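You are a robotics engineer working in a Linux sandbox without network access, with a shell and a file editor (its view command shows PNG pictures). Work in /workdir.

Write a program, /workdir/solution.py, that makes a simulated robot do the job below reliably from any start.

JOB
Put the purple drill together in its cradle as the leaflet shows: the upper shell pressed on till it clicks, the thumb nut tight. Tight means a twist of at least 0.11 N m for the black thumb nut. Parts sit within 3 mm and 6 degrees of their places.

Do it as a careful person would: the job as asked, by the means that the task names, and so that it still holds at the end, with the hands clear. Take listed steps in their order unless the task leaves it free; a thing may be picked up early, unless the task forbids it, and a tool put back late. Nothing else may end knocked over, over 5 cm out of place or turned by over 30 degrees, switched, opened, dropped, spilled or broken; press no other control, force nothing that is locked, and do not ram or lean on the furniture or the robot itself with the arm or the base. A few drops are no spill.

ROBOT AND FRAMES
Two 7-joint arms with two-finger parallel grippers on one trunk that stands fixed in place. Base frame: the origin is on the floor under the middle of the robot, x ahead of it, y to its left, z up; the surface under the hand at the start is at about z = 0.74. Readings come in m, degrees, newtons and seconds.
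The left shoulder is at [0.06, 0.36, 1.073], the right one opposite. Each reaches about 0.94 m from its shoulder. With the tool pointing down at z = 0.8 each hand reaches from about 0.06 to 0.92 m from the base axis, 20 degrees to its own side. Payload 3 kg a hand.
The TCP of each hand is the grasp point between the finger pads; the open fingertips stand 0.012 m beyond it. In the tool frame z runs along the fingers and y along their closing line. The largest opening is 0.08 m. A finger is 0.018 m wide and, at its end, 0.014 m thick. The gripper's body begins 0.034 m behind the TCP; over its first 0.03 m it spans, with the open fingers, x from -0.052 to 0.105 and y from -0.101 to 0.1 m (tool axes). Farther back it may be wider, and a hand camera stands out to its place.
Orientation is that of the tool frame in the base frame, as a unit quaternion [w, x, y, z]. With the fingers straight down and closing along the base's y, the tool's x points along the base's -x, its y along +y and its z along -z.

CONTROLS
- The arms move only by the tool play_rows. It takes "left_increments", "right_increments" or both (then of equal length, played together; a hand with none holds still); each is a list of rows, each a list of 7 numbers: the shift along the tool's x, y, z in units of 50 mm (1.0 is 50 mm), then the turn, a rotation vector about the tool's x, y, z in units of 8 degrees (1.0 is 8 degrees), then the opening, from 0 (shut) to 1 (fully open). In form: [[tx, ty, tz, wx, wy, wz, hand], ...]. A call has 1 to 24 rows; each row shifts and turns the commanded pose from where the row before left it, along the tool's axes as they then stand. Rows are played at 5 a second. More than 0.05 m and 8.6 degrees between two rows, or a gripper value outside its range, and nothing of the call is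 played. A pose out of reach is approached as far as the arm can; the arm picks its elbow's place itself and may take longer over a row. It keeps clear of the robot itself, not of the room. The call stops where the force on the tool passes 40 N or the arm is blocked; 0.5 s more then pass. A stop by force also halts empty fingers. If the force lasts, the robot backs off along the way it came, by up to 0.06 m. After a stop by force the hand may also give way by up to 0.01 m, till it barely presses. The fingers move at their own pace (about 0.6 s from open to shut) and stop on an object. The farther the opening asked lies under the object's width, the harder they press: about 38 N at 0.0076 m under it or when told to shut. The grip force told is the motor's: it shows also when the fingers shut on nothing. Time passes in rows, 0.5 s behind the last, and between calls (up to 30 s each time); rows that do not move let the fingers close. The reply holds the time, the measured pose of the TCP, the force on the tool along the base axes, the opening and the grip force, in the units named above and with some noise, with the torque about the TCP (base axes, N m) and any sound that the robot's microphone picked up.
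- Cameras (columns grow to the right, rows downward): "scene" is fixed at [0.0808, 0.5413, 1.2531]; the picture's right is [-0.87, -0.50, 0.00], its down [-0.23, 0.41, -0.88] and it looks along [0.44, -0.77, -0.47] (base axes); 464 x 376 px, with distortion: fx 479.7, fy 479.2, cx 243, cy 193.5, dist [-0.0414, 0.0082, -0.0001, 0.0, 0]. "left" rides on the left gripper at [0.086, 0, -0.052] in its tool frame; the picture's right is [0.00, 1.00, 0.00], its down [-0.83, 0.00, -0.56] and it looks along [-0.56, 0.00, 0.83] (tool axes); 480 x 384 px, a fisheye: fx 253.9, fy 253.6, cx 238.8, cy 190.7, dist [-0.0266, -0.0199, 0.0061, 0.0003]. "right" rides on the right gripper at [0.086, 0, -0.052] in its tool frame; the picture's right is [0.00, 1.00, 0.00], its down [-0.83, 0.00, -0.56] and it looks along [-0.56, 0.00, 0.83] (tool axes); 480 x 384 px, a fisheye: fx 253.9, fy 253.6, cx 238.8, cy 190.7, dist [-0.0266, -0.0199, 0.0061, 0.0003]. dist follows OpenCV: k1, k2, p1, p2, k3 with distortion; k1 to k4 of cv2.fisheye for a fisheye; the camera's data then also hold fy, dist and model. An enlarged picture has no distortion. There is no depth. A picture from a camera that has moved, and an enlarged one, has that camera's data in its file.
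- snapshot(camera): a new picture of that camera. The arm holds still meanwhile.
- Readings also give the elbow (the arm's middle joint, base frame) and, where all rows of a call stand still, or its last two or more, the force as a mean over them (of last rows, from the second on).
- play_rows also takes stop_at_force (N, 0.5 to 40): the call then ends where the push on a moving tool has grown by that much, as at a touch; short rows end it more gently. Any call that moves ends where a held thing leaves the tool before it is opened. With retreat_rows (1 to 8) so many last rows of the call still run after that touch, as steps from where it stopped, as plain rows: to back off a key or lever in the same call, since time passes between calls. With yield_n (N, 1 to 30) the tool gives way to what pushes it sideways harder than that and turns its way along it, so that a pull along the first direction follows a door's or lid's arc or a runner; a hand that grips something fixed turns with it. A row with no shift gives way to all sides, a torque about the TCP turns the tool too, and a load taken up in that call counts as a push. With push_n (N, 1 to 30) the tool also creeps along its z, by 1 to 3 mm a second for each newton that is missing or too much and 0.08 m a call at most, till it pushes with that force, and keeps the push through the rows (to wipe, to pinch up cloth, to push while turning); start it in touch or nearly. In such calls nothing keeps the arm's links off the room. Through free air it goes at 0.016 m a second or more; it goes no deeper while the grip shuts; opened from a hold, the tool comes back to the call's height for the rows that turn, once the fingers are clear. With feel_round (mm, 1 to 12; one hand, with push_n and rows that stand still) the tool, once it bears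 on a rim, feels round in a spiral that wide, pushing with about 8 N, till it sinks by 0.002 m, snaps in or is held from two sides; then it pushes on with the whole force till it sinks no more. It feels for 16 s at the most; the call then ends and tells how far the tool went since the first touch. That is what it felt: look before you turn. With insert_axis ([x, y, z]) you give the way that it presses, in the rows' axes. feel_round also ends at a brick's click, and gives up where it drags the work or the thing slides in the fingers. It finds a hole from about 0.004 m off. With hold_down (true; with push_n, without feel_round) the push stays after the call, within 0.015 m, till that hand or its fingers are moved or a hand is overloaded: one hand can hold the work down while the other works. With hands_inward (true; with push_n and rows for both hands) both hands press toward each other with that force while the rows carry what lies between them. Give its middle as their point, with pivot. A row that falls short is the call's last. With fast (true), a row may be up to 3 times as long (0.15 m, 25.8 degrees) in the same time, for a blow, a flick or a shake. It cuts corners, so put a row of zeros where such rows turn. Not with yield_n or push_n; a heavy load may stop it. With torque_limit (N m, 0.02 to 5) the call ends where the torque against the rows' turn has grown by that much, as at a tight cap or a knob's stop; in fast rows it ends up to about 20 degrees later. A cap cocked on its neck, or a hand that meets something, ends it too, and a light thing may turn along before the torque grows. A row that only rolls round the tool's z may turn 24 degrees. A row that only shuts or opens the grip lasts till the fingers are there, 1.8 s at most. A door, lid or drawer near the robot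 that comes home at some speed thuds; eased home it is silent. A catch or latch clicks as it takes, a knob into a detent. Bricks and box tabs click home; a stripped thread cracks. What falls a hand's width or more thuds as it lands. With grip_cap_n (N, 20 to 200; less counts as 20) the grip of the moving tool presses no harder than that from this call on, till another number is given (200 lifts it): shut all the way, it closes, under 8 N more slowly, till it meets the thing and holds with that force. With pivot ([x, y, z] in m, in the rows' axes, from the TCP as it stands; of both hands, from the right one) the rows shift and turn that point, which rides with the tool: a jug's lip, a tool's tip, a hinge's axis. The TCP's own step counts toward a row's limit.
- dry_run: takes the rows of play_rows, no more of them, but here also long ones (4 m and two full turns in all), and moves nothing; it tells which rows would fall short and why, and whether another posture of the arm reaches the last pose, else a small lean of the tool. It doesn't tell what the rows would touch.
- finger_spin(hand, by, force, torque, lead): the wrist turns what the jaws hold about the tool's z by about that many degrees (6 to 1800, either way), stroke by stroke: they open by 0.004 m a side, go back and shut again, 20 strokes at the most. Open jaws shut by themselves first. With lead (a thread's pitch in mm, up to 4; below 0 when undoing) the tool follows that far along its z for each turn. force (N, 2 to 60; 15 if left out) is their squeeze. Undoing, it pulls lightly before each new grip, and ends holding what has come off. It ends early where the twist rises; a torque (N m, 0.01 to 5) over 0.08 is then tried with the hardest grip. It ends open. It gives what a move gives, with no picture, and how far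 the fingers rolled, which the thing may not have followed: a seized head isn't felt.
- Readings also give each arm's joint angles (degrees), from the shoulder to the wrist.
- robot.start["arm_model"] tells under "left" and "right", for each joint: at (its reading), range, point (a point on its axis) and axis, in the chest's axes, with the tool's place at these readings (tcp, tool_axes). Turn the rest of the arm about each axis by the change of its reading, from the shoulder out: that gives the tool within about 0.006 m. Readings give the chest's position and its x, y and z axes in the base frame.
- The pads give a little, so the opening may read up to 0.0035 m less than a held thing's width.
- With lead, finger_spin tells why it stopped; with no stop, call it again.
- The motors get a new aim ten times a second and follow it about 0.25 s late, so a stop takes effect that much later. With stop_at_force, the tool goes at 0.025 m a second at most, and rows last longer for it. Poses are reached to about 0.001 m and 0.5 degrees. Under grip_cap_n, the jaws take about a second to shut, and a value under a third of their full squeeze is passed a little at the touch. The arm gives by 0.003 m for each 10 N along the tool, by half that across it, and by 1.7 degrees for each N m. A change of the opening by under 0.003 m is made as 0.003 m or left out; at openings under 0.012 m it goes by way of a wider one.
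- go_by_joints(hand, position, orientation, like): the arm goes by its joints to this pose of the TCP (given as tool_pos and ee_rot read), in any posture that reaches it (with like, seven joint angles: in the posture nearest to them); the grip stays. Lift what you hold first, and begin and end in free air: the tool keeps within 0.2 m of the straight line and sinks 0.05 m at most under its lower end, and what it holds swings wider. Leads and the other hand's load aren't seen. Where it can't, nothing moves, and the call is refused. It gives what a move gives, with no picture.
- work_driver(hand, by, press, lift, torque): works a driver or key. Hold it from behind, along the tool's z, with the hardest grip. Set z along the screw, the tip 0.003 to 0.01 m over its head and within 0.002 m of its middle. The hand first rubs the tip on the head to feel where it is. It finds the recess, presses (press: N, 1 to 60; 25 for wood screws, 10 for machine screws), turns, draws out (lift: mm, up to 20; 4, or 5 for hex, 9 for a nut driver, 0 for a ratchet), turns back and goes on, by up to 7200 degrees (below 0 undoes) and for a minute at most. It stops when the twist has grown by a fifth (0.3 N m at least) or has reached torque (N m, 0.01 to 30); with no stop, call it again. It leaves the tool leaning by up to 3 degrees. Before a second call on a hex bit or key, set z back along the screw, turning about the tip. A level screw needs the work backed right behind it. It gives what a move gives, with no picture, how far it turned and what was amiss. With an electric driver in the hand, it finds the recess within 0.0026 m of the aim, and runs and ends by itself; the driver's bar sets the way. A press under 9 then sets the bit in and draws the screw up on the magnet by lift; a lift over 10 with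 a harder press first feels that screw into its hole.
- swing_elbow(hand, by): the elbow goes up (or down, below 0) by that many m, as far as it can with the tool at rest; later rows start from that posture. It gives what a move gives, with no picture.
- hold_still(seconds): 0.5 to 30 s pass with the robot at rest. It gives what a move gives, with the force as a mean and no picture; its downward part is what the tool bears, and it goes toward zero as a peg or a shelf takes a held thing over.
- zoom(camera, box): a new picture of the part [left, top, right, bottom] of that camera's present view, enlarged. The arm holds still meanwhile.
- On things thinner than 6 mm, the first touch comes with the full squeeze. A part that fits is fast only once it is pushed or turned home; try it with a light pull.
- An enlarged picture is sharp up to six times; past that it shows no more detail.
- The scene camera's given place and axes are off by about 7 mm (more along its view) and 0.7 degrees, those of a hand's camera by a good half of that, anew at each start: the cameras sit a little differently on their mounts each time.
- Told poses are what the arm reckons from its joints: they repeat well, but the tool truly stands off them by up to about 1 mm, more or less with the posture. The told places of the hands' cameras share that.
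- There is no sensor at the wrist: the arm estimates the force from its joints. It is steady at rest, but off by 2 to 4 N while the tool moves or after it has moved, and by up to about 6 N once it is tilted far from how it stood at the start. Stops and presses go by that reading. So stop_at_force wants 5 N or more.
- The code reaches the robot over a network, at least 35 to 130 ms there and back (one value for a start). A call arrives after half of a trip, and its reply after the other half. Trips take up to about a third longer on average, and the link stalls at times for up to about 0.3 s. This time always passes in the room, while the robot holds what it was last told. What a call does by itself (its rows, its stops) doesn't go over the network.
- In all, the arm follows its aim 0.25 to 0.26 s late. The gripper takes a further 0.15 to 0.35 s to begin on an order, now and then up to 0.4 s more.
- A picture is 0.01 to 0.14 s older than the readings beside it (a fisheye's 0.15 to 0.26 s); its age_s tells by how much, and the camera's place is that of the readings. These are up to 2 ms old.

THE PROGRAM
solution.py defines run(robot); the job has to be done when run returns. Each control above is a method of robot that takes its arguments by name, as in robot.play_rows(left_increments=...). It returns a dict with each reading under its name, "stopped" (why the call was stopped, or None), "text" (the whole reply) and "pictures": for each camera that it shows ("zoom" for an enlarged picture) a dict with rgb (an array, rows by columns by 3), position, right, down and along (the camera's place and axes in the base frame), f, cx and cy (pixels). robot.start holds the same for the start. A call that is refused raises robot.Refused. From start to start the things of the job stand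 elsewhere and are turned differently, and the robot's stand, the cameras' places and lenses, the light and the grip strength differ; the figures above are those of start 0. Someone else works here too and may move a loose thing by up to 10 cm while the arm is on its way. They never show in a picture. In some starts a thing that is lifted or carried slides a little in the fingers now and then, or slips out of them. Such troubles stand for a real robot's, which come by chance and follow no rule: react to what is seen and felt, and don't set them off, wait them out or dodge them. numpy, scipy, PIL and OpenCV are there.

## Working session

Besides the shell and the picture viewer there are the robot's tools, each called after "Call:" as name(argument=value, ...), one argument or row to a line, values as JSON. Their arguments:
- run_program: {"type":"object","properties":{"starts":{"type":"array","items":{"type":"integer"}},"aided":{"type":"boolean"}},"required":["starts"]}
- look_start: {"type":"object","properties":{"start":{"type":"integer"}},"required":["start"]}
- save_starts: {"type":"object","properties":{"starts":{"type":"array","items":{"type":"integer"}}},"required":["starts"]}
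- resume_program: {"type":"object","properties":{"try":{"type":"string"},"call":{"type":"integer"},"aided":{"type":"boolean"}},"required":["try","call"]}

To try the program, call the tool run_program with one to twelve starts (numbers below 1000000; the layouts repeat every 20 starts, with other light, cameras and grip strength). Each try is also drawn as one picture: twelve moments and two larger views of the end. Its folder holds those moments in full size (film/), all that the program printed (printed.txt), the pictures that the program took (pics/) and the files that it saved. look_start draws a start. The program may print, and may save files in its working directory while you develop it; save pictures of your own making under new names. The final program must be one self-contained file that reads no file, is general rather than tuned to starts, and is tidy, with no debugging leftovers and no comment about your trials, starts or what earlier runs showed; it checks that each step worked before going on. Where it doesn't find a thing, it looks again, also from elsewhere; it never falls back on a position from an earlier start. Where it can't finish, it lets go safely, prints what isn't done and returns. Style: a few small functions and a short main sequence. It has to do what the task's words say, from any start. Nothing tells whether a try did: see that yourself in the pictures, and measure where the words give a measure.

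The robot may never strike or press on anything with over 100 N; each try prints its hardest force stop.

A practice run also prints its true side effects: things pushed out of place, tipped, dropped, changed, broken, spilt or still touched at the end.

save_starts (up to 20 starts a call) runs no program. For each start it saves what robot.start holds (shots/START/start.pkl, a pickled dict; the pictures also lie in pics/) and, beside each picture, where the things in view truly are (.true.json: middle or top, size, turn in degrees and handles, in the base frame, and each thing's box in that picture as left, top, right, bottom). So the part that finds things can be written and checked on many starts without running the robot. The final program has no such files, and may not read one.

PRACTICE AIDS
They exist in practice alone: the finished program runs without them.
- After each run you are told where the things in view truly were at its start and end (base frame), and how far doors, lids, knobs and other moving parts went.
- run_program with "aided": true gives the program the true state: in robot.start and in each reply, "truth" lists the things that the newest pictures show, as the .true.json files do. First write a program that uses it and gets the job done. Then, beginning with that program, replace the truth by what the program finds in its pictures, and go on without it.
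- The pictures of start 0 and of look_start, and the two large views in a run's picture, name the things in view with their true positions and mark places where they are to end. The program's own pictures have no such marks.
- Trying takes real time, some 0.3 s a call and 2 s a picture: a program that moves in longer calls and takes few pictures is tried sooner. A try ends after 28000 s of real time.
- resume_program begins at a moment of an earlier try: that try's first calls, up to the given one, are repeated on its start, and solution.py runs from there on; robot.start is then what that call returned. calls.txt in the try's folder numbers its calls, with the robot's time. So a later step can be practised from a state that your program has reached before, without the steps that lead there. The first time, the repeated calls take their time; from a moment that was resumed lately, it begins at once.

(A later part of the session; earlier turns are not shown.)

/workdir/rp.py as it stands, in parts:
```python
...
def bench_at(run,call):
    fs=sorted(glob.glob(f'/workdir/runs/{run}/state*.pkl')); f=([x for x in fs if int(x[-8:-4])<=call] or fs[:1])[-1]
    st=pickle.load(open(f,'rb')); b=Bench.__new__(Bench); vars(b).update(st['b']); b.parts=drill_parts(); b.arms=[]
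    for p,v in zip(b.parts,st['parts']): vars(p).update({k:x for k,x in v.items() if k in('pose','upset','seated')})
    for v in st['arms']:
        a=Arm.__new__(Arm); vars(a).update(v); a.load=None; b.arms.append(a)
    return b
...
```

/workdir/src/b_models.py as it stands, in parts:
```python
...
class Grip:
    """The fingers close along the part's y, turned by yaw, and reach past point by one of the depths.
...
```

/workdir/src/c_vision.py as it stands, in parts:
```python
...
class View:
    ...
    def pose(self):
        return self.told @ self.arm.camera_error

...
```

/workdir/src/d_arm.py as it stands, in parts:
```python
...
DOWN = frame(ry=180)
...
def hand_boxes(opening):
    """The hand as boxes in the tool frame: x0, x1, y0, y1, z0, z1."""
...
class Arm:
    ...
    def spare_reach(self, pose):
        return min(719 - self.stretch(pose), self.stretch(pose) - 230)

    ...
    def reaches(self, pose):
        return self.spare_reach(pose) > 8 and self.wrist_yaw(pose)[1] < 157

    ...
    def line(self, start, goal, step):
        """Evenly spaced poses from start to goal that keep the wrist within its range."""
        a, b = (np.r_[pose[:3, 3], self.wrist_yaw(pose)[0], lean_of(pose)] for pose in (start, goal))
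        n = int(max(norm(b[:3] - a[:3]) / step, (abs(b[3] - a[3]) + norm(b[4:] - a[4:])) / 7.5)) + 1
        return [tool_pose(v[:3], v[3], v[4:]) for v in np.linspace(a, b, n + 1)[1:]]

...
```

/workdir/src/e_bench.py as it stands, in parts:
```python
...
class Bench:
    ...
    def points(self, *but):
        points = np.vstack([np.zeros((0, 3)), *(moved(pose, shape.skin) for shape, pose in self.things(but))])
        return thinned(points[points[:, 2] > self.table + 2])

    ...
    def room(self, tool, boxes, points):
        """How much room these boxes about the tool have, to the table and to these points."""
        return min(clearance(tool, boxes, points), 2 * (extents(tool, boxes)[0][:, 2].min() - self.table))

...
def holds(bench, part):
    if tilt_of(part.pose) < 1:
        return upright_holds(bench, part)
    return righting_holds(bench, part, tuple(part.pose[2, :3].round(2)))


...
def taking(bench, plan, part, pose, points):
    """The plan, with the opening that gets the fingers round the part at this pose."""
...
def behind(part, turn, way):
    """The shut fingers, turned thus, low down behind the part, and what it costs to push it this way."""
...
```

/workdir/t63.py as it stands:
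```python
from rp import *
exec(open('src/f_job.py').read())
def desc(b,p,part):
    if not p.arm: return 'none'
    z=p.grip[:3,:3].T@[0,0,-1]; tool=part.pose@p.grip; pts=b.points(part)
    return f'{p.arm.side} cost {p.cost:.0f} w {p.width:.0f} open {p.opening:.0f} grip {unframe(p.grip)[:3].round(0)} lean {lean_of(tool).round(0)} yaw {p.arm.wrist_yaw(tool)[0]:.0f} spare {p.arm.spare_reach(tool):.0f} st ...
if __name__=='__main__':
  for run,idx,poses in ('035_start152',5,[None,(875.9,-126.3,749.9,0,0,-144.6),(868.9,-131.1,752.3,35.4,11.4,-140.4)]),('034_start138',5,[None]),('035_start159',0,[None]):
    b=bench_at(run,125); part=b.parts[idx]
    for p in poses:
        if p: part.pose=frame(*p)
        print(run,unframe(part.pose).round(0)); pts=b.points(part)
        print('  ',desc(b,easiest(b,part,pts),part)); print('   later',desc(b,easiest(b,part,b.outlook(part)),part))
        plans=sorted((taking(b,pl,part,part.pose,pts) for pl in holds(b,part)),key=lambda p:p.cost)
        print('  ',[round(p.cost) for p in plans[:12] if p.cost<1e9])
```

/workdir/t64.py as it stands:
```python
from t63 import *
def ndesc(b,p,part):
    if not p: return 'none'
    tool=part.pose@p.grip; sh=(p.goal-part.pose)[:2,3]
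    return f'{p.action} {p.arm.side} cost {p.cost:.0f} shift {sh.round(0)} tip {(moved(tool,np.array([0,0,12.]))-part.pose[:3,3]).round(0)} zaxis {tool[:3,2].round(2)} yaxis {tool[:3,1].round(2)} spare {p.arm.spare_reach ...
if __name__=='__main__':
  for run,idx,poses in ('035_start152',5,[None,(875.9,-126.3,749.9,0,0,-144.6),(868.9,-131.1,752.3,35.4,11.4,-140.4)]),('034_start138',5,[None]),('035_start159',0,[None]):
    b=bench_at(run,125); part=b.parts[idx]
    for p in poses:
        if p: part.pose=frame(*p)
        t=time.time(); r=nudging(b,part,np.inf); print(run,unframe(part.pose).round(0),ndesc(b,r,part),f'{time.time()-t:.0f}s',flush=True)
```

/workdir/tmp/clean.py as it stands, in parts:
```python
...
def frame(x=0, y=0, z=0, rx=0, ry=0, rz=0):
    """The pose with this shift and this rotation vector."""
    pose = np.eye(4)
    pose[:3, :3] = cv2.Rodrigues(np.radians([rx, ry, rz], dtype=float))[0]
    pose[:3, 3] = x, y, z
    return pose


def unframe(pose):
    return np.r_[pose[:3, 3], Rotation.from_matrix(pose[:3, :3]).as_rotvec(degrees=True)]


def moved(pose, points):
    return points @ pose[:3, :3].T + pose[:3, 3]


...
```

View /workdir/tmp/m.png

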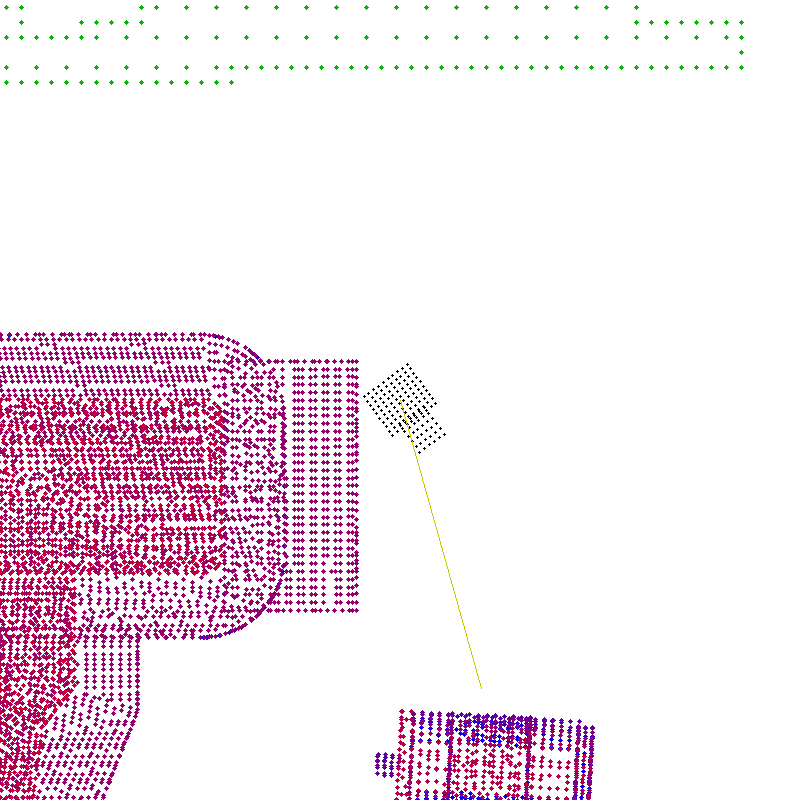

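```bash
cd /workdir && cat > t66.py <<'EOF'
from t64 import *
for run,idx,poses in ('035_start152',5,[None,(875.9,-126.3,749.9,0,0,-144.6),(871.8,-129,749.9,0,0,-145)]),('034_start138',5,[None]):
  for p in poses:
    b=bench_at(run,125); part=b.parts[idx]
    if p: part.pose=frame(*p)
    part.grips=[Grip((x,0,4.9),0,10,(9,6,4),20,0) for x in (14,17,20,23)]
    pts=b.points(part)
    plans=sorted((taking(b,pl,part,part.pose,pts) for pl in holds(b,part)),key=lambda p:p.cost)
    print(run,unframe(part.pose).round(0),[round(p.cost) for p in plans[:12] if p.cost<1e9])
    for p in plans[:3]: 
        if p.cost<1e9: print('   ',desc(b,p,part))
EOF
OMP_NUM_THREADS=1 python t66.py
```

```text
035_start152 [ 869. -131.  750.    0.    0. -143.] [56, 57, 58, 58, 58, 60, 61, 62, 63, 63, 63, 65]
    right cost 56 w 10 open 15 grip [24.  0.  8.] lean [ 14. -19.] yaw 217 spare 41 strain 6 room 2.1 clutter 12.5
    right cost 57 w 10 open 15 grip [24.  0.  7.] lean [ 18. -24.] yaw 217 spare 51 strain 6 room 2.8 clutter 12.5
    right cost 58 w 10 open 15 grip [25.  0. 10.] lean [ 14. -19.] yaw 217 spare 43 strain 6 room 2.7 clutter 12.5
035_start152 [ 876. -126.  750.   -0.   -0. -145.] [85, 87, 87, 89, 94, 100, 101, 102, 102, 102, 106, 109]
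    right cost 85 w 10 open 13 grip [26.  1. 12.] lean [ 19. -16.] yaw 214 spare 32 strain 7 room 2.0 clutter 12.5
    right cost 87 w 10 open 13 grip [27.  0. 12.] lean [ 17. -24.] yaw 215 spare 48 strain 6 room 0.8 clutter 12.5
    right cost 87 w 10 open 13 grip [27.  1. 12.] lean [ 22. -21.] yaw 214 spare 43 strain 6 room 2.1 clutter 12.5
035_start152 [ 872. -129.  750.   -0.   -0. -145.] [71, 73, 74, 74, 75, 75, 76, 77, 78, 79, 80, 80]
    right cost 71 w 10 open 15 grip [26.  1. 12.] lean [ 18. -16.] yaw 214 spare 36 strain 6 room 3.2 clutter 12.5
    right cost 73 w 10 open 15 grip [25.  1. 12.] lean [ 15. -11.] yaw 214 spare 23 strain 12 room 2.5 clutter 12.5
    right cost 74 w 10 open 13 grip [26.  0. 10.] lean [ 17. -25.] yaw 215 spare 51 strain 6 room 1.7 clutter 12.5
034_start138 [808.  11. 749.  -0.   0. 107.] []
```

```bash
cd /workdir && cat > t67.py <<'EOF'
from t64 import *
for run,idx in ('035_start152',5),('034_start138',5):
    b=bench_at(run,125); part=b.parts[idx]; pts=b.points(part); arm=b.arms[0]
    print(run,unframe(part.pose).round(0),unframe(b.shell).round(0))
    for a in range(0,360,15):
        way=np.array([np.cos(np.radians(a)),np.sin(np.radians(a)),0]); res=[]
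        body=moved(part.pose,part.shape.skin)
        for yaw,pitch,roll in product(range(0,360,30),(0,12,-12,24,-24,36),(0,10,-10,20,-20)):
            turn=frame(rz=a+yaw)@DOWN@frame(ry=pitch)@frame(rx=roll)
            if arm.spare_reach(frame(*part.pose[:3,3])@turn)<-40: continue
            tool,risk=behind(part,turn,way)
            res.append((risk<1e9,arm.reaches(tool),b.room(tool,hand_boxes(0),pts)>2))
        res=np.array(res)
        print(a,len(res),res.sum(0),(res[:,1]&res[:,2]).sum(),res.all(1).sum())
EOF
OMP_NUM_THREADS=1 python t67.py
```

```text
035_start152 [ 869. -131.  750.    0.    0. -143.] [771.  -3. 779.  -0.  -0. -90.]
0 164 [143 122  17] 9 9
15 157 [145 112  34] 17 17
30 164 [155 124  50] 34 32
45 157 [147 108  53] 32 30
60 164 [152 108  52] 26 23
75 157 [137  82  57] 26 23
90 164 [147  85  56] 21 21
105 157 [139  63  64] 19 19
120 164 [141  51  73] 12 10
135 157 [132  32  78] 11 7
150 164 [136  29  86] 15 12
165 157 [125  15  77] 3 2
180 164 [126   9  63] 1 1
195 157 [124   8  41] 0 0
210 164 [126   9  11] 0 0
225 157 [121  11   0] 0 0
240 164 [134  20   0] 0 0
255 157 [128  27   0] 0 0
270 164 [141  51   0] 0 0
285 157 [142  60   0] 0 0
300 164 [153  84   0] 0 0
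315 157 [146  81   0] 0 0
330 164 [157 105   0] 0 0
345 157 [142 107   0] 0 0
034_start138 [808.  11. 749.  -0.   0. 107.] [670.  47. 778.  -0.   0. -90.]
0 181 [175 109   0] 0 0
15 182 [178 121   0] 0 0
30 181 [177 113   0] 0 0
45 182 [176 120   0] 0 0
60 181 [176 113   0] 0 0
75 182 [170 109   0] 0 0
90 181 [167  93  12] 0 0
105 182 [165  82  27] 4 4
120 181 [152  65  46] 3 3
135 182 [161  49  55] 0 0
150 181 [150  35  53] 1 1
165 182 [151  25  55] 0 0
180 181 [146  15  46] 0 0
195 182 [144  16  47] 0 0
210 181 [137  10  29] 0 0
225 182 [147  14  20] 0 0
240 181 [153  14   2] 0 0
255 182 [152  33   1] 0 0
270 181 [154  41   0] 0 0
285 182 [160  53   0] 0 0
300 181 [163  68   0] 0 0
315 182 [150  93   0] 0 0
330 181 [164  97   0] 0 0
345 182 [167 110   0] 0 0
```

```bash
cd /workdir && cat > map.py <<'EOF'
from t64 import *
def draw(b,part,scale=3,tools=()):
    pts=b.points(part)
    im=np.full((800,800,3),255,np.uint8)
    c=part.pose[:2,3]
    def px(p): return (int(400-(p[1]-c[1])*scale),int(400-(p[0]-c[0])*scale))
    for p in pts:
        h=int(np.clip((p[2]-740)*5,0,255)); cv2.circle(im,px(p),2,(255-h,0,h),-1)
    for p in b.clutter: cv2.circle(im,px(p),2,(0,180,0),-1)
    for p in moved(part.pose,part.shape.skin): cv2.circle(im,px(p),1,(0,0,0),-1)
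    for arm in b.arms:
        s=arm.shoulder; d=(s[:2]-c)/norm(s[:2]-c)
        cv2.line(im,px(c),px(c+100*d),(0,200,200),1)
    return im
if __name__=='__main__':
    b=bench_at(sys.argv[1],125); cv2.imwrite('tmp/m.png',draw(b,b.parts[int(sys.argv[2])]))
EOF
OMP_NUM_THREADS=1 python map.py 034_start138 5; grep -n "plan\|FOUND\|ishap\|drag" runs/034_start138/log.txt | head -30;  grep -n "plan\|FOUND\|ishap\|drag" runs/034_start132/log.txt | head -30; grep -n "plan\|FOUND\|ishap\|drag" runs/033_start112/log.txt | head -20
```

```text
31:  plan right cost 55 pitch -24 roll 0 w 0 open 0 lift 0 drag goal [ 800.4 -138.3  749.5   -0.     0.   105.3]
32:  #125 [389s] drag work light
46:      FOUND work light [ 800.9 -139.6  749.5    0.    -0.   105.7] tilt 0 upset False 
50:  plan right cost 3 pitch 0 roll 0 w 43 open 55 lift 0 set down goal [ 440.  -240.   761.7    0.     0.     0. ]
59:    held vs plan [-0.6 -0.1  0.3 -0.  -0.1  0.4] opening 43.3 
67:  plan right cost 1 pitch 0 roll 0 w 43 open 55 lift 0 seat goal [740.3 -29.6 778.3  -0.    0.1 -89.7]
78:      held vs plan [-0.5  0.1 -0.1  0.4  0.5 -0. ] opening 43.5 
90:  plan left cost 35 pitch 18 roll 0 w 36 open 48 lift 10 seat goal [740.8  70.8 778.5   0.1   0.1 -90.2]
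101:      held vs plan [-0.7  0.1 -0.3 -0.3  0.   0.1] opening 35.5 
113:  plan right cost 10 pitch 0 roll 0 w 32 open 44 lift 0 seat goal [684.9  52.1 778.5  -0.    0.1 -89.7]
124:      held vs plan [-0.2  0.1  0.4  0.6 -0.1  0.1] opening 31.099999999999998 
136:  plan right cost 1 pitch 0 roll 0 w 14 open 26 lift 0 seat goal [709.9  46.3 778.4  -0.    0.1 -89.7]
147:      held vs plan [-0.1  0.4 -0.1 -0.3 -0.2  0.4] opening 13.100000000000001 
159:  plan left cost 57 pitch -6 roll 0 w 20 open 32 lift 0 seat goal [638.7  65.1 778.5   0.1  -0.1  89.8]
170:      held vs plan [ 0.1 -0.7 -0.8  0.1  0.2  0.2] opening 19.0 
182:  plan right cost 23 pitch 0 roll 0 w 18 open 30 lift 0 seat goal [592.1  15.6 778.6  -0.    0.1 -89.7]
193:      held vs plan [-0.8 -0.   0.4 -0.2  0.2  0.5] opening 17.2 
205:  plan right cost 4 pitch 0 roll 0 w 20 open 32 lift 0 seat goal [588.8  58.6 778.6  -0.    0.1 -89.7]
216:      held vs plan [-0.8  0.1 -0.5  0.   1.   0.7] opening 18.9 
228:  plan left cost 7 pitch 0 roll 0 w 44 open 56 lift 0 seat goal [671.2  47.  778.5   0.1   0.1 -90.2]
239:      held vs plan [ 0.2 -0.1 -0.5 -0.2 -0.2 -0.1] opening 42.8 
255:  plan right cost 7 pitch 0 roll 0 w 18 open 26 lift 0 seat goal [591.8  69.6 805.7  -0.    0.1 -89.7]
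266:      held vs plan [-0.3  0.1  0.3  0.1 -0.   0.4] opening 16.8 
278:  plan right cost 1 pitch 0 roll 0 w 22 open 34 lift 0 seat goal [591.7  92.6 821.4   0.1   0.1  15.3]
289:      held vs plan [ 0.2  0.5 -0.1 -0.1  0.2 -2. ] opening 22.1 
31:  plan right cost 42 pitch 24 roll 9 w 0 open 0 lift 0 drag goal [ 806.5 -151.7  749.8    0.     0.  -144.4]
32:  #125 [356s] drag work light
45:      FOUND work light [ 872.4 -130.4  749.8    0.     0.  -145.2] tilt 0 upset False 
49:  plan right cost 47 pitch -24 roll -9 w 0 open 0 lift 0 drag goal [ 818.5 -167.5  749.8    0.     0.  -145.5]
50:  #162 [490s] drag work light
63:      FOUND work light [ 868.2 -132.9  751.7   35.8   11.5 -141.3] tilt 28 upset True 
64:  plan right cost 31 pitch 3 roll -19 w 0 open 0 lift 0 drag goal [ 835.4 -155.8  751.7   35.8   11.5 -141.3]
65:  #190 [562s] drag work light
68:    !! Mishap the fingers did not meet the work light
69:  !! Mishap the fingers did not meet the work light
80:      FOUND work light [ 868.3 -132.8  751.4   35.5   11.2 -141.3] tilt 28 upset True 
81:  plan right cost 31 pitch -4 roll 5 w 0 open 0 lift 0 drag goal [ 835.5 -155.7  751.4   35.5   11.2 -141.3]
82:  #225 [629s] drag work light
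95:      FOUND work light [ 868.1 -133.1  752.2   35.5   12.8 -141. ] tilt 29 upset True 
96:  plan right cost 26 pitch -5 roll -22 w 0 open 0 lift 0 drag goal [ 835.5 -156.3  752.2   35.5   12.8 -141. ]
97:  #255 [691s] drag work light
110:      FOUND work light [ 835.2 -157.   749.8    0.    -0.    34.7] tilt 0 upset False 
114:  plan right cost 21 pitch -18 roll 0 w 43 open 55 lift 0 set down goal [520.  60. 762.  -0.  -0. -90.]
123:    held vs plan [-0.1 -0.2 -0.3  0.1  0.4 -0.7] opening 43.7 
131:  plan right cost 39 pitch 0 roll 12 w 43 open 55 lift 7 seat goal [840.1 -80.6 778.9  -0.1  -0.  -90. ]
142:      held vs plan [-0.9 -0.3  0.2 -0.   0.3  0.1] opening 43.0 
154:  plan right cost 6 pitch 0 roll 0 w 36 open 48 lift 0 set down goal [ 680.  -160.   758.1    0.     0.   -60. ]
163:    held vs plan [ 0.   0.3  0.2  0.1  0.1 -0.1] opening 35.5 
171:  plan left cost 73 pitch 18 roll -12 w 36 open 48 lift 14 seat goal [839.3  21.7 778.7  -0.1   0.  -90. ]
182:      held vs plan [-0.6 -0.1 -0.  -0.2  0.4  0. ] opening 35.0 
194:  plan right cost 27 pitch 12 roll 0 w 32 open 44 lift 3 seat goal [785.1   1.4 778.8  -0.1  -0.  -90. ]
205:      held vs plan [-0.6 -0.3  0.1  0.1  0.1  0.1] opening 31.2 
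217:  plan right cost 28 pitch -24 roll 0 w 14 open 26 lift 3 seat goal [810.1  -4.6 778.8  -0.1  -0.  -90. ]
228:      held vs plan [0.2 0.2 0.8 0.2 0.1 0.5] opening 13.2 
240:  plan right cost 5 pitch 0 roll 0 w 20 open 32 lift 0 seat goal [738.1  14.4 778.8  -0.    0.1  90. ]
31:  plan right cost 42 pitch 24 roll 9 w 0 open 0 lift 0 drag goal [ 806.  -149.4  749.2    0.     0.  -144.6]
32:  #125 [522s] drag work light
35:    !! Mishap the fingers did not meet the work light
36:  !! Mishap the fingers did not meet the work light
47:      FOUND work light [ 813.  -203.8  749.2    0.     0.  -148.8] tilt 0 upset False 
51:  plan right cost 21 pitch -18 roll 0 w 43 open 55 lift 0 set down goal [540.   80.  761.4  -0.   -0.  -90. ]
60:    held vs plan [-0.3 -0.2 -0.5  0.   0.6 -0.5] opening 43.7 
68:  plan right cost 38 pitch 0 roll 12 w 43 open 55 lift 7 seat goal [839.  -79.  777.8   0.    0.3 -90.2]
79:      held vs plan [-1.2 -0.2 -0.6 -0.1  1.1  0. ] opening 42.9 
91:  plan right cost 3 pitch 0 roll 0 w 36 open 48 lift 0 set down goal [540.   60.  757.5   0.    0.  -30. ]
101:    !! Mishap the right arm was stopped: stopped in row 2 (right hand): the held thing left the tool; the commanded pose is now the measured one
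102:  !! Mishap the right arm was stopped: stopped in row 2 (right hand): the held thing left the tool; the commanded pose is now the measured one
112:      FOUND motor [ 739.5 -148.3  757.5    0.    -0.    75.5] tilt 0 upset False 
116:  plan right cost 13 pitch 0 roll 0 w 36 open 48 lift 0 set down goal [540.   60.  757.5   0.    0.  -30. ]
125:    held vs plan [ 0.3  0.4  0.1 -0.   0.2 -0.2] opening 35.4 
133:  plan left cost 75 pitch 6 roll -18 w 36 open 44 lift 17 seat goal [840.   21.6 778.3   0.1   0.1 -90.3]
144:      held vs plan [-0.1  0.4  0.1  0.1 -0.5  0.1] opening 35.1 
156:  plan right cost 27 pitch 12 roll 0 w 32 open 44 lift 3 seat goal [784.3   3.2 778.2   0.    0.3 -90.2]
167:      held vs plan [-0.  -0.3  0.3 -0.1  0.3 -0.1] opening 31.3 
179:  plan right cost 28 pitch -24 roll 0 w 14 open 26 lift 3 seat goal [809.2  -2.9 778.1   0.3  -0.   89.8]Traceback (most recent call last):
  File "/workdir/map.py", line 16, in <module>
    b=bench_at(sys.argv[1],125); cv2.imwrite('tmp/m.png',draw(b,b.parts[int(sys.argv[2])]))
               ^^^
NameError: name 'sys' is not defined. Did you forget to import 'sys'?
```

View /workdir/tmp/m.png

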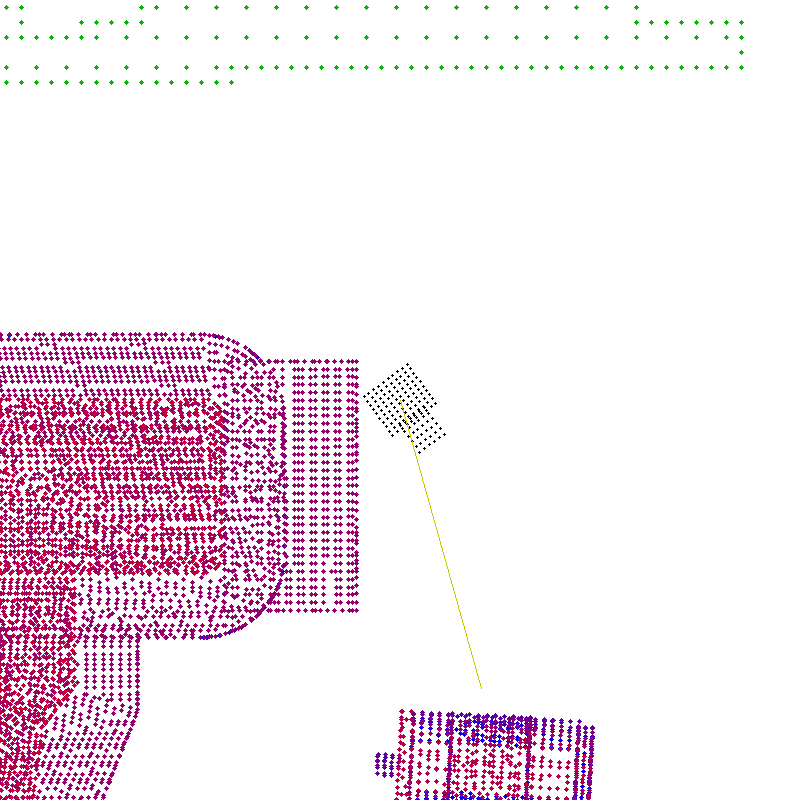

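```bash
cd /workdir && sed -i '1i import sys' map.py && OMP_NUM_THREADS=1 python map.py 034_start138 5; ./lg3 035_start152 160 500 150 | grep "plan\|FOUND\|ishap"; diff src_bak8/f_job.py src/f_job.py; diff src_bak8/e_bench.py src/e_bench.py
```

```text
plan right cost 47 pitch -24 roll -9 w 0 open 0 lift 0 drag goal [818.5 -166.3 749.9 0 0 -145.1]
FOUND work light [867.6 -132. 752.7 35.6 11.6 -140.8] tilt 28 upset True 
plan right cost 30 pitch -21 roll -26 w 0 open 0 lift 0 drag goal [835. -155.2 752.7 35.6 11.6 -140.8]
!! Mishap the fingers did not meet the work light
FOUND work light [873.6 -127.7 749.9 0 0. -144.9] tilt 0 upset False 
plan right cost 54 pitch -24 roll -9 w 0 open 0 lift 0 drag goal [820.5 -165.1 749.9 0 0 -144.9]
FOUND work light [868.9 -131.1 752.3 35.4 11.4 -140.4] tilt 28 upset True 
plan right cost 32 pitch 3 roll -20 w 0 open 0 lift 0 drag goal [836.4 -154.5 752.3 35.4 11.4 -140.4]
!! Mishap the fingers did not meet the work light
FOUND work light [868.9 -131.1 752.4 35.4 11.8 -140.2] tilt 28 upset True 
plan right cost 31 pitch -4 roll 6 w 0 open 0 lift 0 drag goal [836.5 -154.7 752.4 35.4 11.8 -140.2]
!! Mishap the fingers did not meet the work light
FOUND work light [869. -131.1 752. 35.6 11.6 -140.4] tilt 28 upset True 
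plan right cost 34 pitch -0 roll -26 w 0 open 0 lift 0 drag goal [836.6 -154.5 752. 35.6 11.6 -140.4]
!! Mishap the fingers did not meet the work light
FOUND work light [869. -131.1 752.2 36.1 10.8 -140.5] tilt 29 upset True 
plan right cost 34 pitch -2 roll -2 w 0 open 0 lift 0 drag goal [836.4 -154.4 752.2 36.1 10.8 -140.5]
!! Mishap the fingers did not meet the work light
FOUND work light [875.9 -126.3 749.9 0 0. -144.6] tilt 0 upset False 
plan right cost 61 pitch 12 roll -20 w 0 open 0 lift 0 drag goal [816.5 -207. 749.9 0 0 -144.5]
FOUND work light [876.2 -125.9 749.9 0 0. -142.4] tilt 0 upset False 
plan right cost 62 pitch -12 roll 20 w 0 open 0 lift 0 drag goal [819.3 -209. 749.9 0 0 -142.3]
FOUND work light [878.2 -126.9 749.9 0 0. -146.2] tilt 0 upset False 
plan right cost 54 pitch 24 roll 9 w 0 open 0 lift 0 drag goal [824.1 -163.8 749.9 0 0 -145.9]
98,99c98,99
< def drag(bench, part, plan):
<     """Draw the part over the mat with the shut fingers resting on top of it."""
---
> def nudge(bench, part, plan):
>     """Move the part over the mat with the shut fingers, which push it from behind or drag it by its top."""
102,106c102,108
<     bench.travel(arm, raised(start, 30))
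<     arm.settle(raised(start, 6))
<     if not arm.feel(raised(start, -6), 1, 6):
<         raise Mishap(f'the fingers did not meet the {part.name}')
<     arm.go([raised(arm.aim, -2)])
---
>     bench.travel(arm, raised(start, 35))
>     if plan.action == 'push':
>         reach_for(arm, start, raised(start, 25))
>     else:
>         arm.settle(raised(start, 6))
>         arm.feel(raised(start, -6), 1, 6)
>         arm.go([raised(arm.aim, -2)])
234c236
<         (drag if plan.action == 'drag' else set_aside)(bench, mover, plan)
---
>         (set_aside if plan.action == 'set down' else nudge)(bench, mover, plan)
256c256
<     A drag takes the part to goal as well, with the shut fingers resting on it at grip.
---
>     A push or a drag takes the part to goal as well, with the shut fingers behind it or on top of it at grip.
439c439
<     """What it costs to rest the shut fingers on the part at this pose."""
---
>     """What it costs to set the shut fingers to the part at this pose."""
441c441,443
<     return strain(bench, plan.arm, tool) if bench.room(tool, hand_boxes(0), points) > 2.5 else np.inf
---
>     if not plan.arm.reaches(tool) or bench.room(tool, hand_boxes(0), points) < 2:
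>         return np.inf
>     return strain(bench, plan.arm, tool)
444,456c446,480
< def fingertip_stances(bench, part, points):
<     """Every way to rest the shut fingers on top of the part's middle, the easiest first."""
<     body, found = moved(part.pose, part.shape.skin), []
<     middle = body.mean(0)[:2]
<     top = body[norm(body[:, :2] - middle, axis=1) < 7, 2].max()
<     for yaw, pitch, roll in product(range(0, 360, 15), (0, 12, -12, 24, -24, 36), (0, 10, -10, 20, -20)):
<         tool = frame(*middle, top, rz=yaw) @ DOWN @ frame(ry=pitch) @ frame(rx=roll)
<         grip = inv(part.pose) @ tool @ frame(*np.sign(tool[2, :2].round(3)) * (9, 14), -12)
<         if clearance(grip, hand_boxes(0), part.shape.skin, 1) > -1:
<             for arm in bench.arms:
<                 plan = Plan(abs(pitch) + 1.5 * abs(roll) + 3 * (arm.sign + 1), arm, grip, 0, action='drag')
<                 cost = touching(bench, plan, part.pose, points) + mistrust(part, arm, grip)
<                 found.append(replace(plan, cost=plan.cost + cost))
---
> def on_top(part, turn, way):
>     """The shut fingers, turned thus, resting on the part's middle, and what it costs to drag it this way."""
>     body = moved(part.pose, part.shape.skin)
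>     middle, bottom = body.mean(0), body[:, 2].min()
>     top = body[norm((body - middle)[:, :2], axis=1) < 7, 2].max()
>     tool = frame(*middle[:2], top) @ turn @ frame(*np.sign(turn[2, :2].round(3)) * (9, 14), -12)
>     tips_over = ((body - middle) @ way)[body[:, 2] < bottom + 4].max() < 0.7 * (top - bottom)
>     return tool, 100 * tips_over if clearance(tool, hand_boxes(0), body, 1) > -1 else np.inf
> 
> 
> def behind(part, turn, way):
>     """The shut fingers, turned thus, low down behind the part, and what it costs to push it this way."""
>     body, boxes = moved(part.pose, part.shape.skin), hand_boxes(0)
>     middle = body.mean(0)
>     tool = frame(*middle + way * (((body - middle) @ way).min() - 25)) @ turn @ frame(z=-12)
>     tool = raised(tool, body[:, 2].min() + 3 - extents(tool, boxes[:6])[0][:, 2].min())
>     for _ in range(4):
>         tool = frame(*way * (clearance(tool, boxes[:6], body) - 3)) @ tool
>     gap = clearance(tool, boxes, body)
>     head_on = (gap - clearance(frame(*2 * way) @ tool, boxes[:6], body)) / 2
>     return tool, 10 + 100 * (1 - head_on) if 2 < gap < 4 and head_on > 0.6 else np.inf
> 
> 
> def fingertip_stances(bench, part, way, points):
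>     """Every way to set the shut fingers to the part so as to move it in this level direction, the easiest first."""
>     heading, found = np.degrees(np.arctan2(way[1], way[0])), []
>     for yaw, pitch, roll in product(range(0, 360, 30), (0, 12, -12, 24, -24, 36), (0, 10, -10, 20, -20)):
>         turn = frame(rz=heading + yaw) @ DOWN @ frame(ry=pitch) @ frame(rx=roll)
>         arms = [arm for arm in bench.arms if arm.spare_reach(frame(*part.pose[:3, 3]) @ turn) > -40]
>         for action, stance in (('drag', on_top), ('push', behind)) if arms else ():
>             tool, risk = stance(part, turn, way)
>             for arm in arms if risk < np.inf else ():
>                 plan = Plan(risk + abs(pitch) + 1.5 * abs(roll) + 3 * (arm.sign + 1), arm, inv(part.pose) @ tool, 0)
>                 cost = touching(bench, plan, part.pose, points) + mistrust(part, arm, plan.grip)
>                 found.append(replace(plan, cost=plan.cost + cost, action=action))
460,461c484,485
< def drawing(bench, plan, part, shift, points):
<     """The plan, with the fingers drawing the part along by this shift."""
---
> def moving_along(bench, plan, part, shift, points):
>     """The plan, with the fingers moving the part by this shift."""
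466,467c490,491
< def dragging(bench, part, limit):
<     """The best drag that makes a hemmed-in part easier to take, or None."""
---
> def nudging(bench, part, limit):
>     """The best push or drag that makes a hemmed-in part easier to take, or None."""
471d494
<     stances = fingertip_stances(bench, part, points)
478,479c501,505
<     for distance, way in product((20, 40, 65, 100, 150), ring(0, 0, 0, 1, heading, heading + 360)[:-1:2, :2]):
<         if any(obstacles.query(body + gone * way)[0].min() < gap for gone in range(5, distance + 6, 5)):
---
>     stances = cache(lambda *way: fingertip_stances(bench, part, np.array(way), points))
>     for distance, way in product((25, 45, 70, 100, 150), ring(0, 0, 0, 1, heading, heading + 360)[:-1:2]):
>         goal, spare = frame(*distance * way) @ part.pose, best.cost - 0.15 * distance
>         gaps = [obstacles.query(body + gone * way[:2])[0].min() for gone in range(5, distance + 6, 5)]
>         if min(gaps) < gap or goal[0, 3] < 400:
481,486c507,512
<         pull = cheapest(stances, lambda plan: drawing(bench, plan, part, distance * way, points), 2 * best.cost)
<         cost = 0.5 * pull.cost + 0.15 * distance
<         if cost < best.cost and pull.goal[0, 3] > 400:
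<             cost += cheapest(holds(bench, part)[::3], lambda plan: taking(bench, plan, part, pull.goal, later),
<                              min(best.cost - cost, 70)).cost
<             best = min(best, replace(pull, cost=cost), key=lambda plan: plan.cost)
---
>         after = cheapest(holds(bench, part)[::3], lambda plan: taking(bench, plan, part, goal, later), min(spare, 70))
>         if after.cost < spare:
>             move = cheapest(stances(*way), lambda plan: moving_along(bench, plan, part, distance * way, points),
>                             2 * (spare - after.cost))
>             move = replace(move, cost=0.5 * move.cost + 0.15 * distance + after.cost)
>             best = min(best, move, key=lambda plan: plan.cost)
491c517
<     """The best thing to do with the part: take it to its seat if it may go there, set it aside, or drag it free."""
---
>     """The best thing to do with the part: take it to its seat if it may go there, set it aside, or nudge it free."""
494c520
<     freeing = first.cost > HEMMED_IN and dragging(bench, part, first.cost)
---
>     freeing = first.cost > HEMMED_IN and nudging(bench, part, first.cost)
522c548
<         if wanted == 200 and dragging(bench, part, wanted):
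---
>         if wanted == 200 and nudging(bench, part, wanted):
```

View /workdir/tmp/m.png

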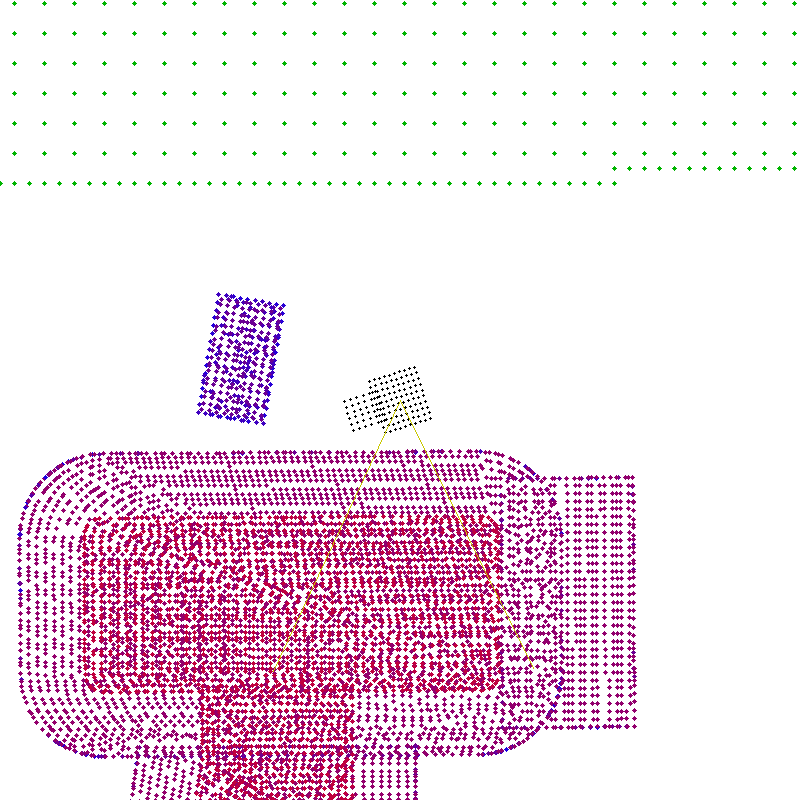

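```bash
cd /workdir && cat src/z_dev.py; cat mk; ls; sed -n 110,140p runs/035_start152/calls.txt | cut -c1-220
```

```text
# ======== development wrapper (not part of the final program)
import time as _t, pickle as _pk, functools as _ft, traceback as _tb
_L=open('log.txt','w'); _S=dict(n=0,truth={},depth=0,bench=None,t0=_t.time(),k=0)
np.set_printoptions(precision=1,suppress=True,linewidth=200)
def _log(*a): print('  '*_S['depth']+' '.join(str(x) for x in a),file=_L,flush=True)
_KEY={'gearbox':('drill gearbox',(0,0,0)),'motor':('drill motor',(0,0,0)),'trigger switch':('trigger switch',(14,0,0)),'direction slider':('direction slider',(0,0,0)),'speed board':('speed control board',(0,0,0)),'work light':('work light',(5,0,0)),'contact block':('contact block',(0,-7.5,0)),'upper shell':('upper drill shell',(0,0,14.5)),'bit holder':('bit holder',(0,0,0)),'thumb nut':('black thumb nut',(0,0,0))}
def _p(pose): return None if pose is None else unframe(pose)
def _tr(part,pose):
    k,o=_KEY[part.name]; t=_S['truth'].get(k)
    if t is None or pose is None: return ''
    return f"err {moved(pose,np.array(o,float))-1000*np.array(t['centre'])} yaw {(np.degrees(np.arctan2(pose[1,0],pose[0,0]))-t['yaw']+180)%360-180:.1f} tilt {t['tilt']}"
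class _Rb:
    def __init__(s,r): s.r=r; s.start=r.start; s.Refused=r.Refused
    def __getattr__(s,name):
        f=getattr(s.r,name)
        def g(**k):
            _S['n']+=1; rep=f(**k)
            if rep.get('truth'):
                tr=rep['truth']; tr=tr['things'] if isinstance(tr,dict) else tr
                _S['truth'].update({t['name']:t for t in tr})
            o={a:b for a,b in k.items() if 'increments' not in a and a not in('seconds','camera','box','insert_axis') and name!='swing_elbow'}
            extra=[l for l in rep['text'].split('\n') if any(w in l.lower() for w in('heard',))]
            if rep['stopped'] or (o and name!='dry_run') or extra:
                sd='left' if 'left_increments' in k or k.get('hand')=='left' else 'right'
                _log(f"#{_S['n']}",name,o,'STOP:',rep['stopped'] and rep['stopped'].split('): ')[-1][:70],'F',rep.get(sd+'_wrist_force'),'pos',rep.get(sd+'_tool_pos'),'op',rep.get(sd+'_opening'),extra)
                if 'feel_round' in k or name=='finger_spin': _log('    TEXT',' | '.join(l for l in rep['text'].split('\n') if not l.startswith(('left_','right_','chest','clock')))[:600])
            return rep
        return g
def _wrap(name,after=None,owner=None):
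    f=getattr(owner,name) if owner else globals()[name]
    def g(*a,**k):
        if not after: _log(f"#{_S['n']} [{_t.time()-_S['t0']:.0f}s]",name,*[x.name for x in a if isinstance(x,Part)]); _S['depth']+=1
        try: r=f(*a,**k)
        except Mishap as e:
            if not after: _log('!!',type(e).__name__,e)
            raise
        finally:
            if not after: _S['depth']-=1
        if after: after(r,*a,**k)
        return r
    setattr(owner,name,g) if owner else globals().__setitem__(name,g)
def _overlay(view,shape,poses):
    im=np.clip(view.image,0,255).astype(np.uint8)[:,:,::-1].copy()
    for p,c in zip(poses,[(255,255,0),(0,0,255)]):
        P,_=shape.edges_from(moved(inv(p),view.pose[:3,3]))
        for u in np.round(view.pixels(moved(p,P))).astype(int):
            if (u>=0).all() and u[0]<im.shape[1] and u[1]<im.shape[0]: im[u[1],u[0]]=c
    return im
def _fit(r,shape,pose,views,slack,*a,**k):
    _S.setdefault('fits',[]).append(r); _S['view']=views[-1]
    if slack is ON_TABLE or slack is ANY_HEIGHT or _S.get('quiet'): return
    nm=[n for n,v in globals().items() if v is shape][0]; _S['k']+=1
    _log(f"#{_S['n']} fit{_S['k']}",nm,'moved',unframe(inv(pose)@r[0]),f'merit {r[1]:.2f}')
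    cv2.imwrite(f"fit{_S['k']:03d}.jpg",_overlay(views[-1],shape,[r[0]]),[1,92])
def _search(r,shape,*a,**k):
    nm=[n for n,v in globals().items() if v is shape][0]
    _log(f"#{_S['n']} search",nm,[(round(float(m),2),_p(p)[[0,1,5]]) for m,p in r[:3]])
def _desc(p):
    z=p.grip[:3,:3].T@[0,0,-1]
    return f'{p.arm.side} cost {p.cost:.0f} pitch {np.degrees(np.arcsin(z[0])):.0f} roll {np.degrees(np.arcsin(z[1])):.0f} w {p.width:.0f} open {p.opening or 0:.0f} lift {p.lift} {p.action} goal {_p(p.goal)}'
def _quiet(name,owner):
    f=getattr(owner,name)
    def g(*a,**k):
        _S['quiet']=True
        try: return f(*a,**k)
        finally: _S['quiet']=False
    setattr(owner,name,g)
_wrap('fit',_fit); _wrap('search',_search); _quiet('calibrate',Bench)
_wrap('spot',lambda r,b,part,*a,**k:_log('spot',part.name,_p(r),_tr(part,r)),Bench)
_wrap('calibrate',lambda r,b,arm:_log('cal',arm.side,np.round(unframe(arm.camera_error),2).tolist(),np.round(unframe(arm.shell),2).tolist()),Bench)
_wrap('choose',lambda r,*a,**k:_log('plan',_desc(r)))
_wrap('settle',lambda r,arm,goal,*a,**k:_log(f"#{_S['n']} settle",unframe(inv(goal)@arm.pose)),Arm)
_wrap('take',lambda r,b,part,plan:_log('held vs plan',unframe(plan.grip@plan.arm.held),'opening',plan.arm.opening,_tr(part,part.pose)))
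def _insp(b,arm,part):
    _S['quiet']=True; _S['fits']=[]
    try: _in(b,arm,part)
    finally:
        _S['quiet']=False
        F=_S['fits']; _S['k']+=1; v=_S['view']; seat=arm.shell@frame(*part.seat)
        _log(f"#{_S['n']} inspect{_S['k']}",part.name,unframe(inv(seat)@part.pose),round(float(max(f[1] for f in F)),2),'' if sits(part,arm.shell,part.proud) else 'NOTSIT',_tr(part,part.pose))
        cv2.imwrite(f"fit{_S['k']:03d}.jpg",_overlay(v,part.shape,[part.pose]),[1,92])
_in=inspect; inspect=_insp
_wrap('raise_elbow',lambda r,arm:r or _log('FLIPPED',arm.reply[arm.side+'_joint angles']),Arm)
_wrap('lower',lambda r,b,part,plan:_log('lowered',unframe(inv(plan.goal)@plan.arm.pose@plan.arm.held),'lift',plan.lift))
for _n in 'place take put_in set_down nudge let_go recover press press_shut tighten withdraw'.split(): _wrap(_n)
_wrap('locate',None,Bench); _wrap('unwind',None,Arm)
_mh=measure_hold
def measure_hold(b,arm):
    was=arm.held; _S['quiet']=True; _S['fits']=[]
    try: r=_mh(b,arm)
    finally: _S['quiet']=False
    F=_S['fits']; _S['k']+=1; v=_S['view']; best=max(F,key=lambda f:f[1]+0.02*(f is F[0]))
    _log(f"#{_S['n']} hold{_S['k']}",('same' if arm.held is was else 'SLID') if r else 'SLID UNKNOWN',unframe(inv(v.tool)@best[0]@inv(was)),arm.load.name,'shift',round(float(seen_shift(arm.load.shape,v.tool@was,best[0],v,b.solids(arm.load))),2),[round(float(f[1]),2) for f in F],'op',round(arm.opening,1),'ratio',round(float(best[1]/arm.plainness),2))
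    cv2.imwrite(f"fit{_S['k']:03d}.jpg",_overlay(v,arm.load.shape,[v.tool@arm.held]),[1,92]); return r
_sg=sight
def sight(b,arm,part):
    was=part.pose; _S['quiet']=True; _S['fits']=[]
    try: return _sg(b,arm,part)
    finally:
        _S['quiet']=False; F=_S['fits']; _S['k']+=1; best=max(F,key=lambda f:f[1]+0.02*(f is F[0]))
        _log(f"#{_S['n']} sight{_S['k']}",unframe(inv(was)@best[0]),[round(float(f[1]),2) for f in F],_tr(part,best[0]))
        cv2.imwrite(f"fit{_S['k']:03d}.jpg",_overlay(_S['view'],part.shape,[best[0]]),[1,92])
_rg=recognise
def recognise(shape,rests,charts,others,guesses=()):
    _S['quiet']=True; _S['fits']=[]
    try: r=_rg(shape,rests,charts,others,guesses)
    finally: _S['quiet']=False
    R=r; r=R[0] if R else None
    _S['k']+=1; m=[f[1] for f in _S['fits'] if f[0] is r]
    _log(f"#{_S['n']} recognise{_S['k']}",_p(r),np.round(m,2).tolist())
    ims=[cv2.resize(_overlay(c.view,shape,[] if r is None else [r]),(400,400)) for c in charts]
    cv2.imwrite(f"fit{_S['k']:03d}.jpg",np.hstack(ims),[1,92]); return R
_wrap('identify',lambda r,b,part,*a:_log('FOUND' if r else 'not here',part.name,_p(part.pose),'tilt',part.pose is not None and round(tilt_of(part.pose)),'upset',part.upset,_tr(part,part.pose)),Bench)
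_wrap('find',None,Bench)
def _save(r,b,*a):
    st=dict(n=_S['n'],b={k:v for k,v in vars(b).items() if k not in('robot','arms','parts')},parts=[{k:v for k,v in vars(p).items() if k not in ('shape','grips','seat','entry','drop','turns','name','tried_grips')} for p in b.parts],
            arms=[{k:v for k,v in vars(a).items() if k not in('robot','reply','load')} for a in b.arms])
    _pk.dump(st,open(f"state{_S['n']:04d}.pkl",'wb')); _log('CHECKPOINT',_S['n'])
_wrap('place',_save); _wrap('explore',_save,Bench)
def _restore(robot,path):
    st=_pk.load(open(path,'rb')); b=Bench.__new__(Bench); vars(b).update(st['b']); b.robot=robot; b.parts=drill_parts(); b.arms=[]
    for p,v in zip(b.parts,st['parts']): vars(p).update(v)
    for v in st['arms']:
        a=Arm.__new__(Arm); vars(a).update(v); a.robot=robot; a.load=None; b.arms.append(a)
    _S['n']=st['n']; return b
_run=run
def run(robot):
    try: (globals().get('_resume') or _run)(_Rb(robot))
    except Exception: _log(_tb.format_exc()); print(_tb.format_exc()[-600:])
    _log('END',_S['n'],f"{_t.time()-_S['t0']:.0f}s")
#!/bin/bash
cd /workdir; cat src/[a-f]_*.py src/z_dev.py $1 > solution.py; python -c "import ast;ast.parse(open('solution.py').read())"
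base.py
dev.py
ex1.py
fm.py
lg
lg2
lg3
m1.py
m2.py
m3.py
m4.py
m5.py
m6.py
map.py
mk
mkdata.py
mont.py
off.py
opt.py
orb.py
pic.py
pics
rp.py
runs
shots
sm
solution.py
src
src_bak1
src_bak2
src_bak3
src_bak4
src_bak5
src_bak6
src_bak7
src_bak8
start0
sub.py
t1.py
t10.py
t11.py
t12.py
t13.py
t14.py
t15.py
t16.py
t17.py
t18.py
t19.py
t2.py
t20.py
t21.py
t22.py
t23.py
t24.py
t25.py
t26.py
t27.py
t28.py
t29.py
t3.py
t30.py
t31.py
t32.py
t33.py
t34.py
t35.py
t36.py
t37.py
t38.py
t39.py
t4.py
t40.py
t41.py
t42.py
t43.py
t44.py
t45.py
t46.py
t47.py
t48.py
t49.py
t5.py
t50.py
t51.py
t52.py
t53.py
t54.py
t55.py
t56.py
t57.py
t58.py
t59.py
t6.py
t60.py
t61.py
t62.py
t63.py
t64.py
t65.py
t66.py
t67.py
t7.py
t8.py
t9.py
tmp
110 153.3 s play_rows
111 154.1 s play_rows
112 155.3 s swing_elbow
113 156.4 s hold_still
114 156.4 s zoom
115 157.3 s play_rows
116 159.8 s play_rows
117 160.7 s swing_elbow
118 161.7 s hold_still
119 161.8 s zoom
120 197.2 s play_rows
121 200.0 s play_rows
122 200.9 s play_rows
123 202.3 s swing_elbow
124 203.4 s hold_still
125 203.5 s zoom
126 212.6 s play_rows
127 213.9 s play_rows
128 214.8 s swing_elbow
129 215.8 s play_rows
130 216.5 s play_rows
131 217.3 s play_rows
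132 218.1 s play_rows
133 221.0 s play_rows
134 222.8 s play_rows
135 223.6 s play_rows
136 227.6 s play_rows
137 228.9 s play_rows
138 231.1 s play_rows
139 235.7 s play_rows
140 236.6 s swing_elbow
```

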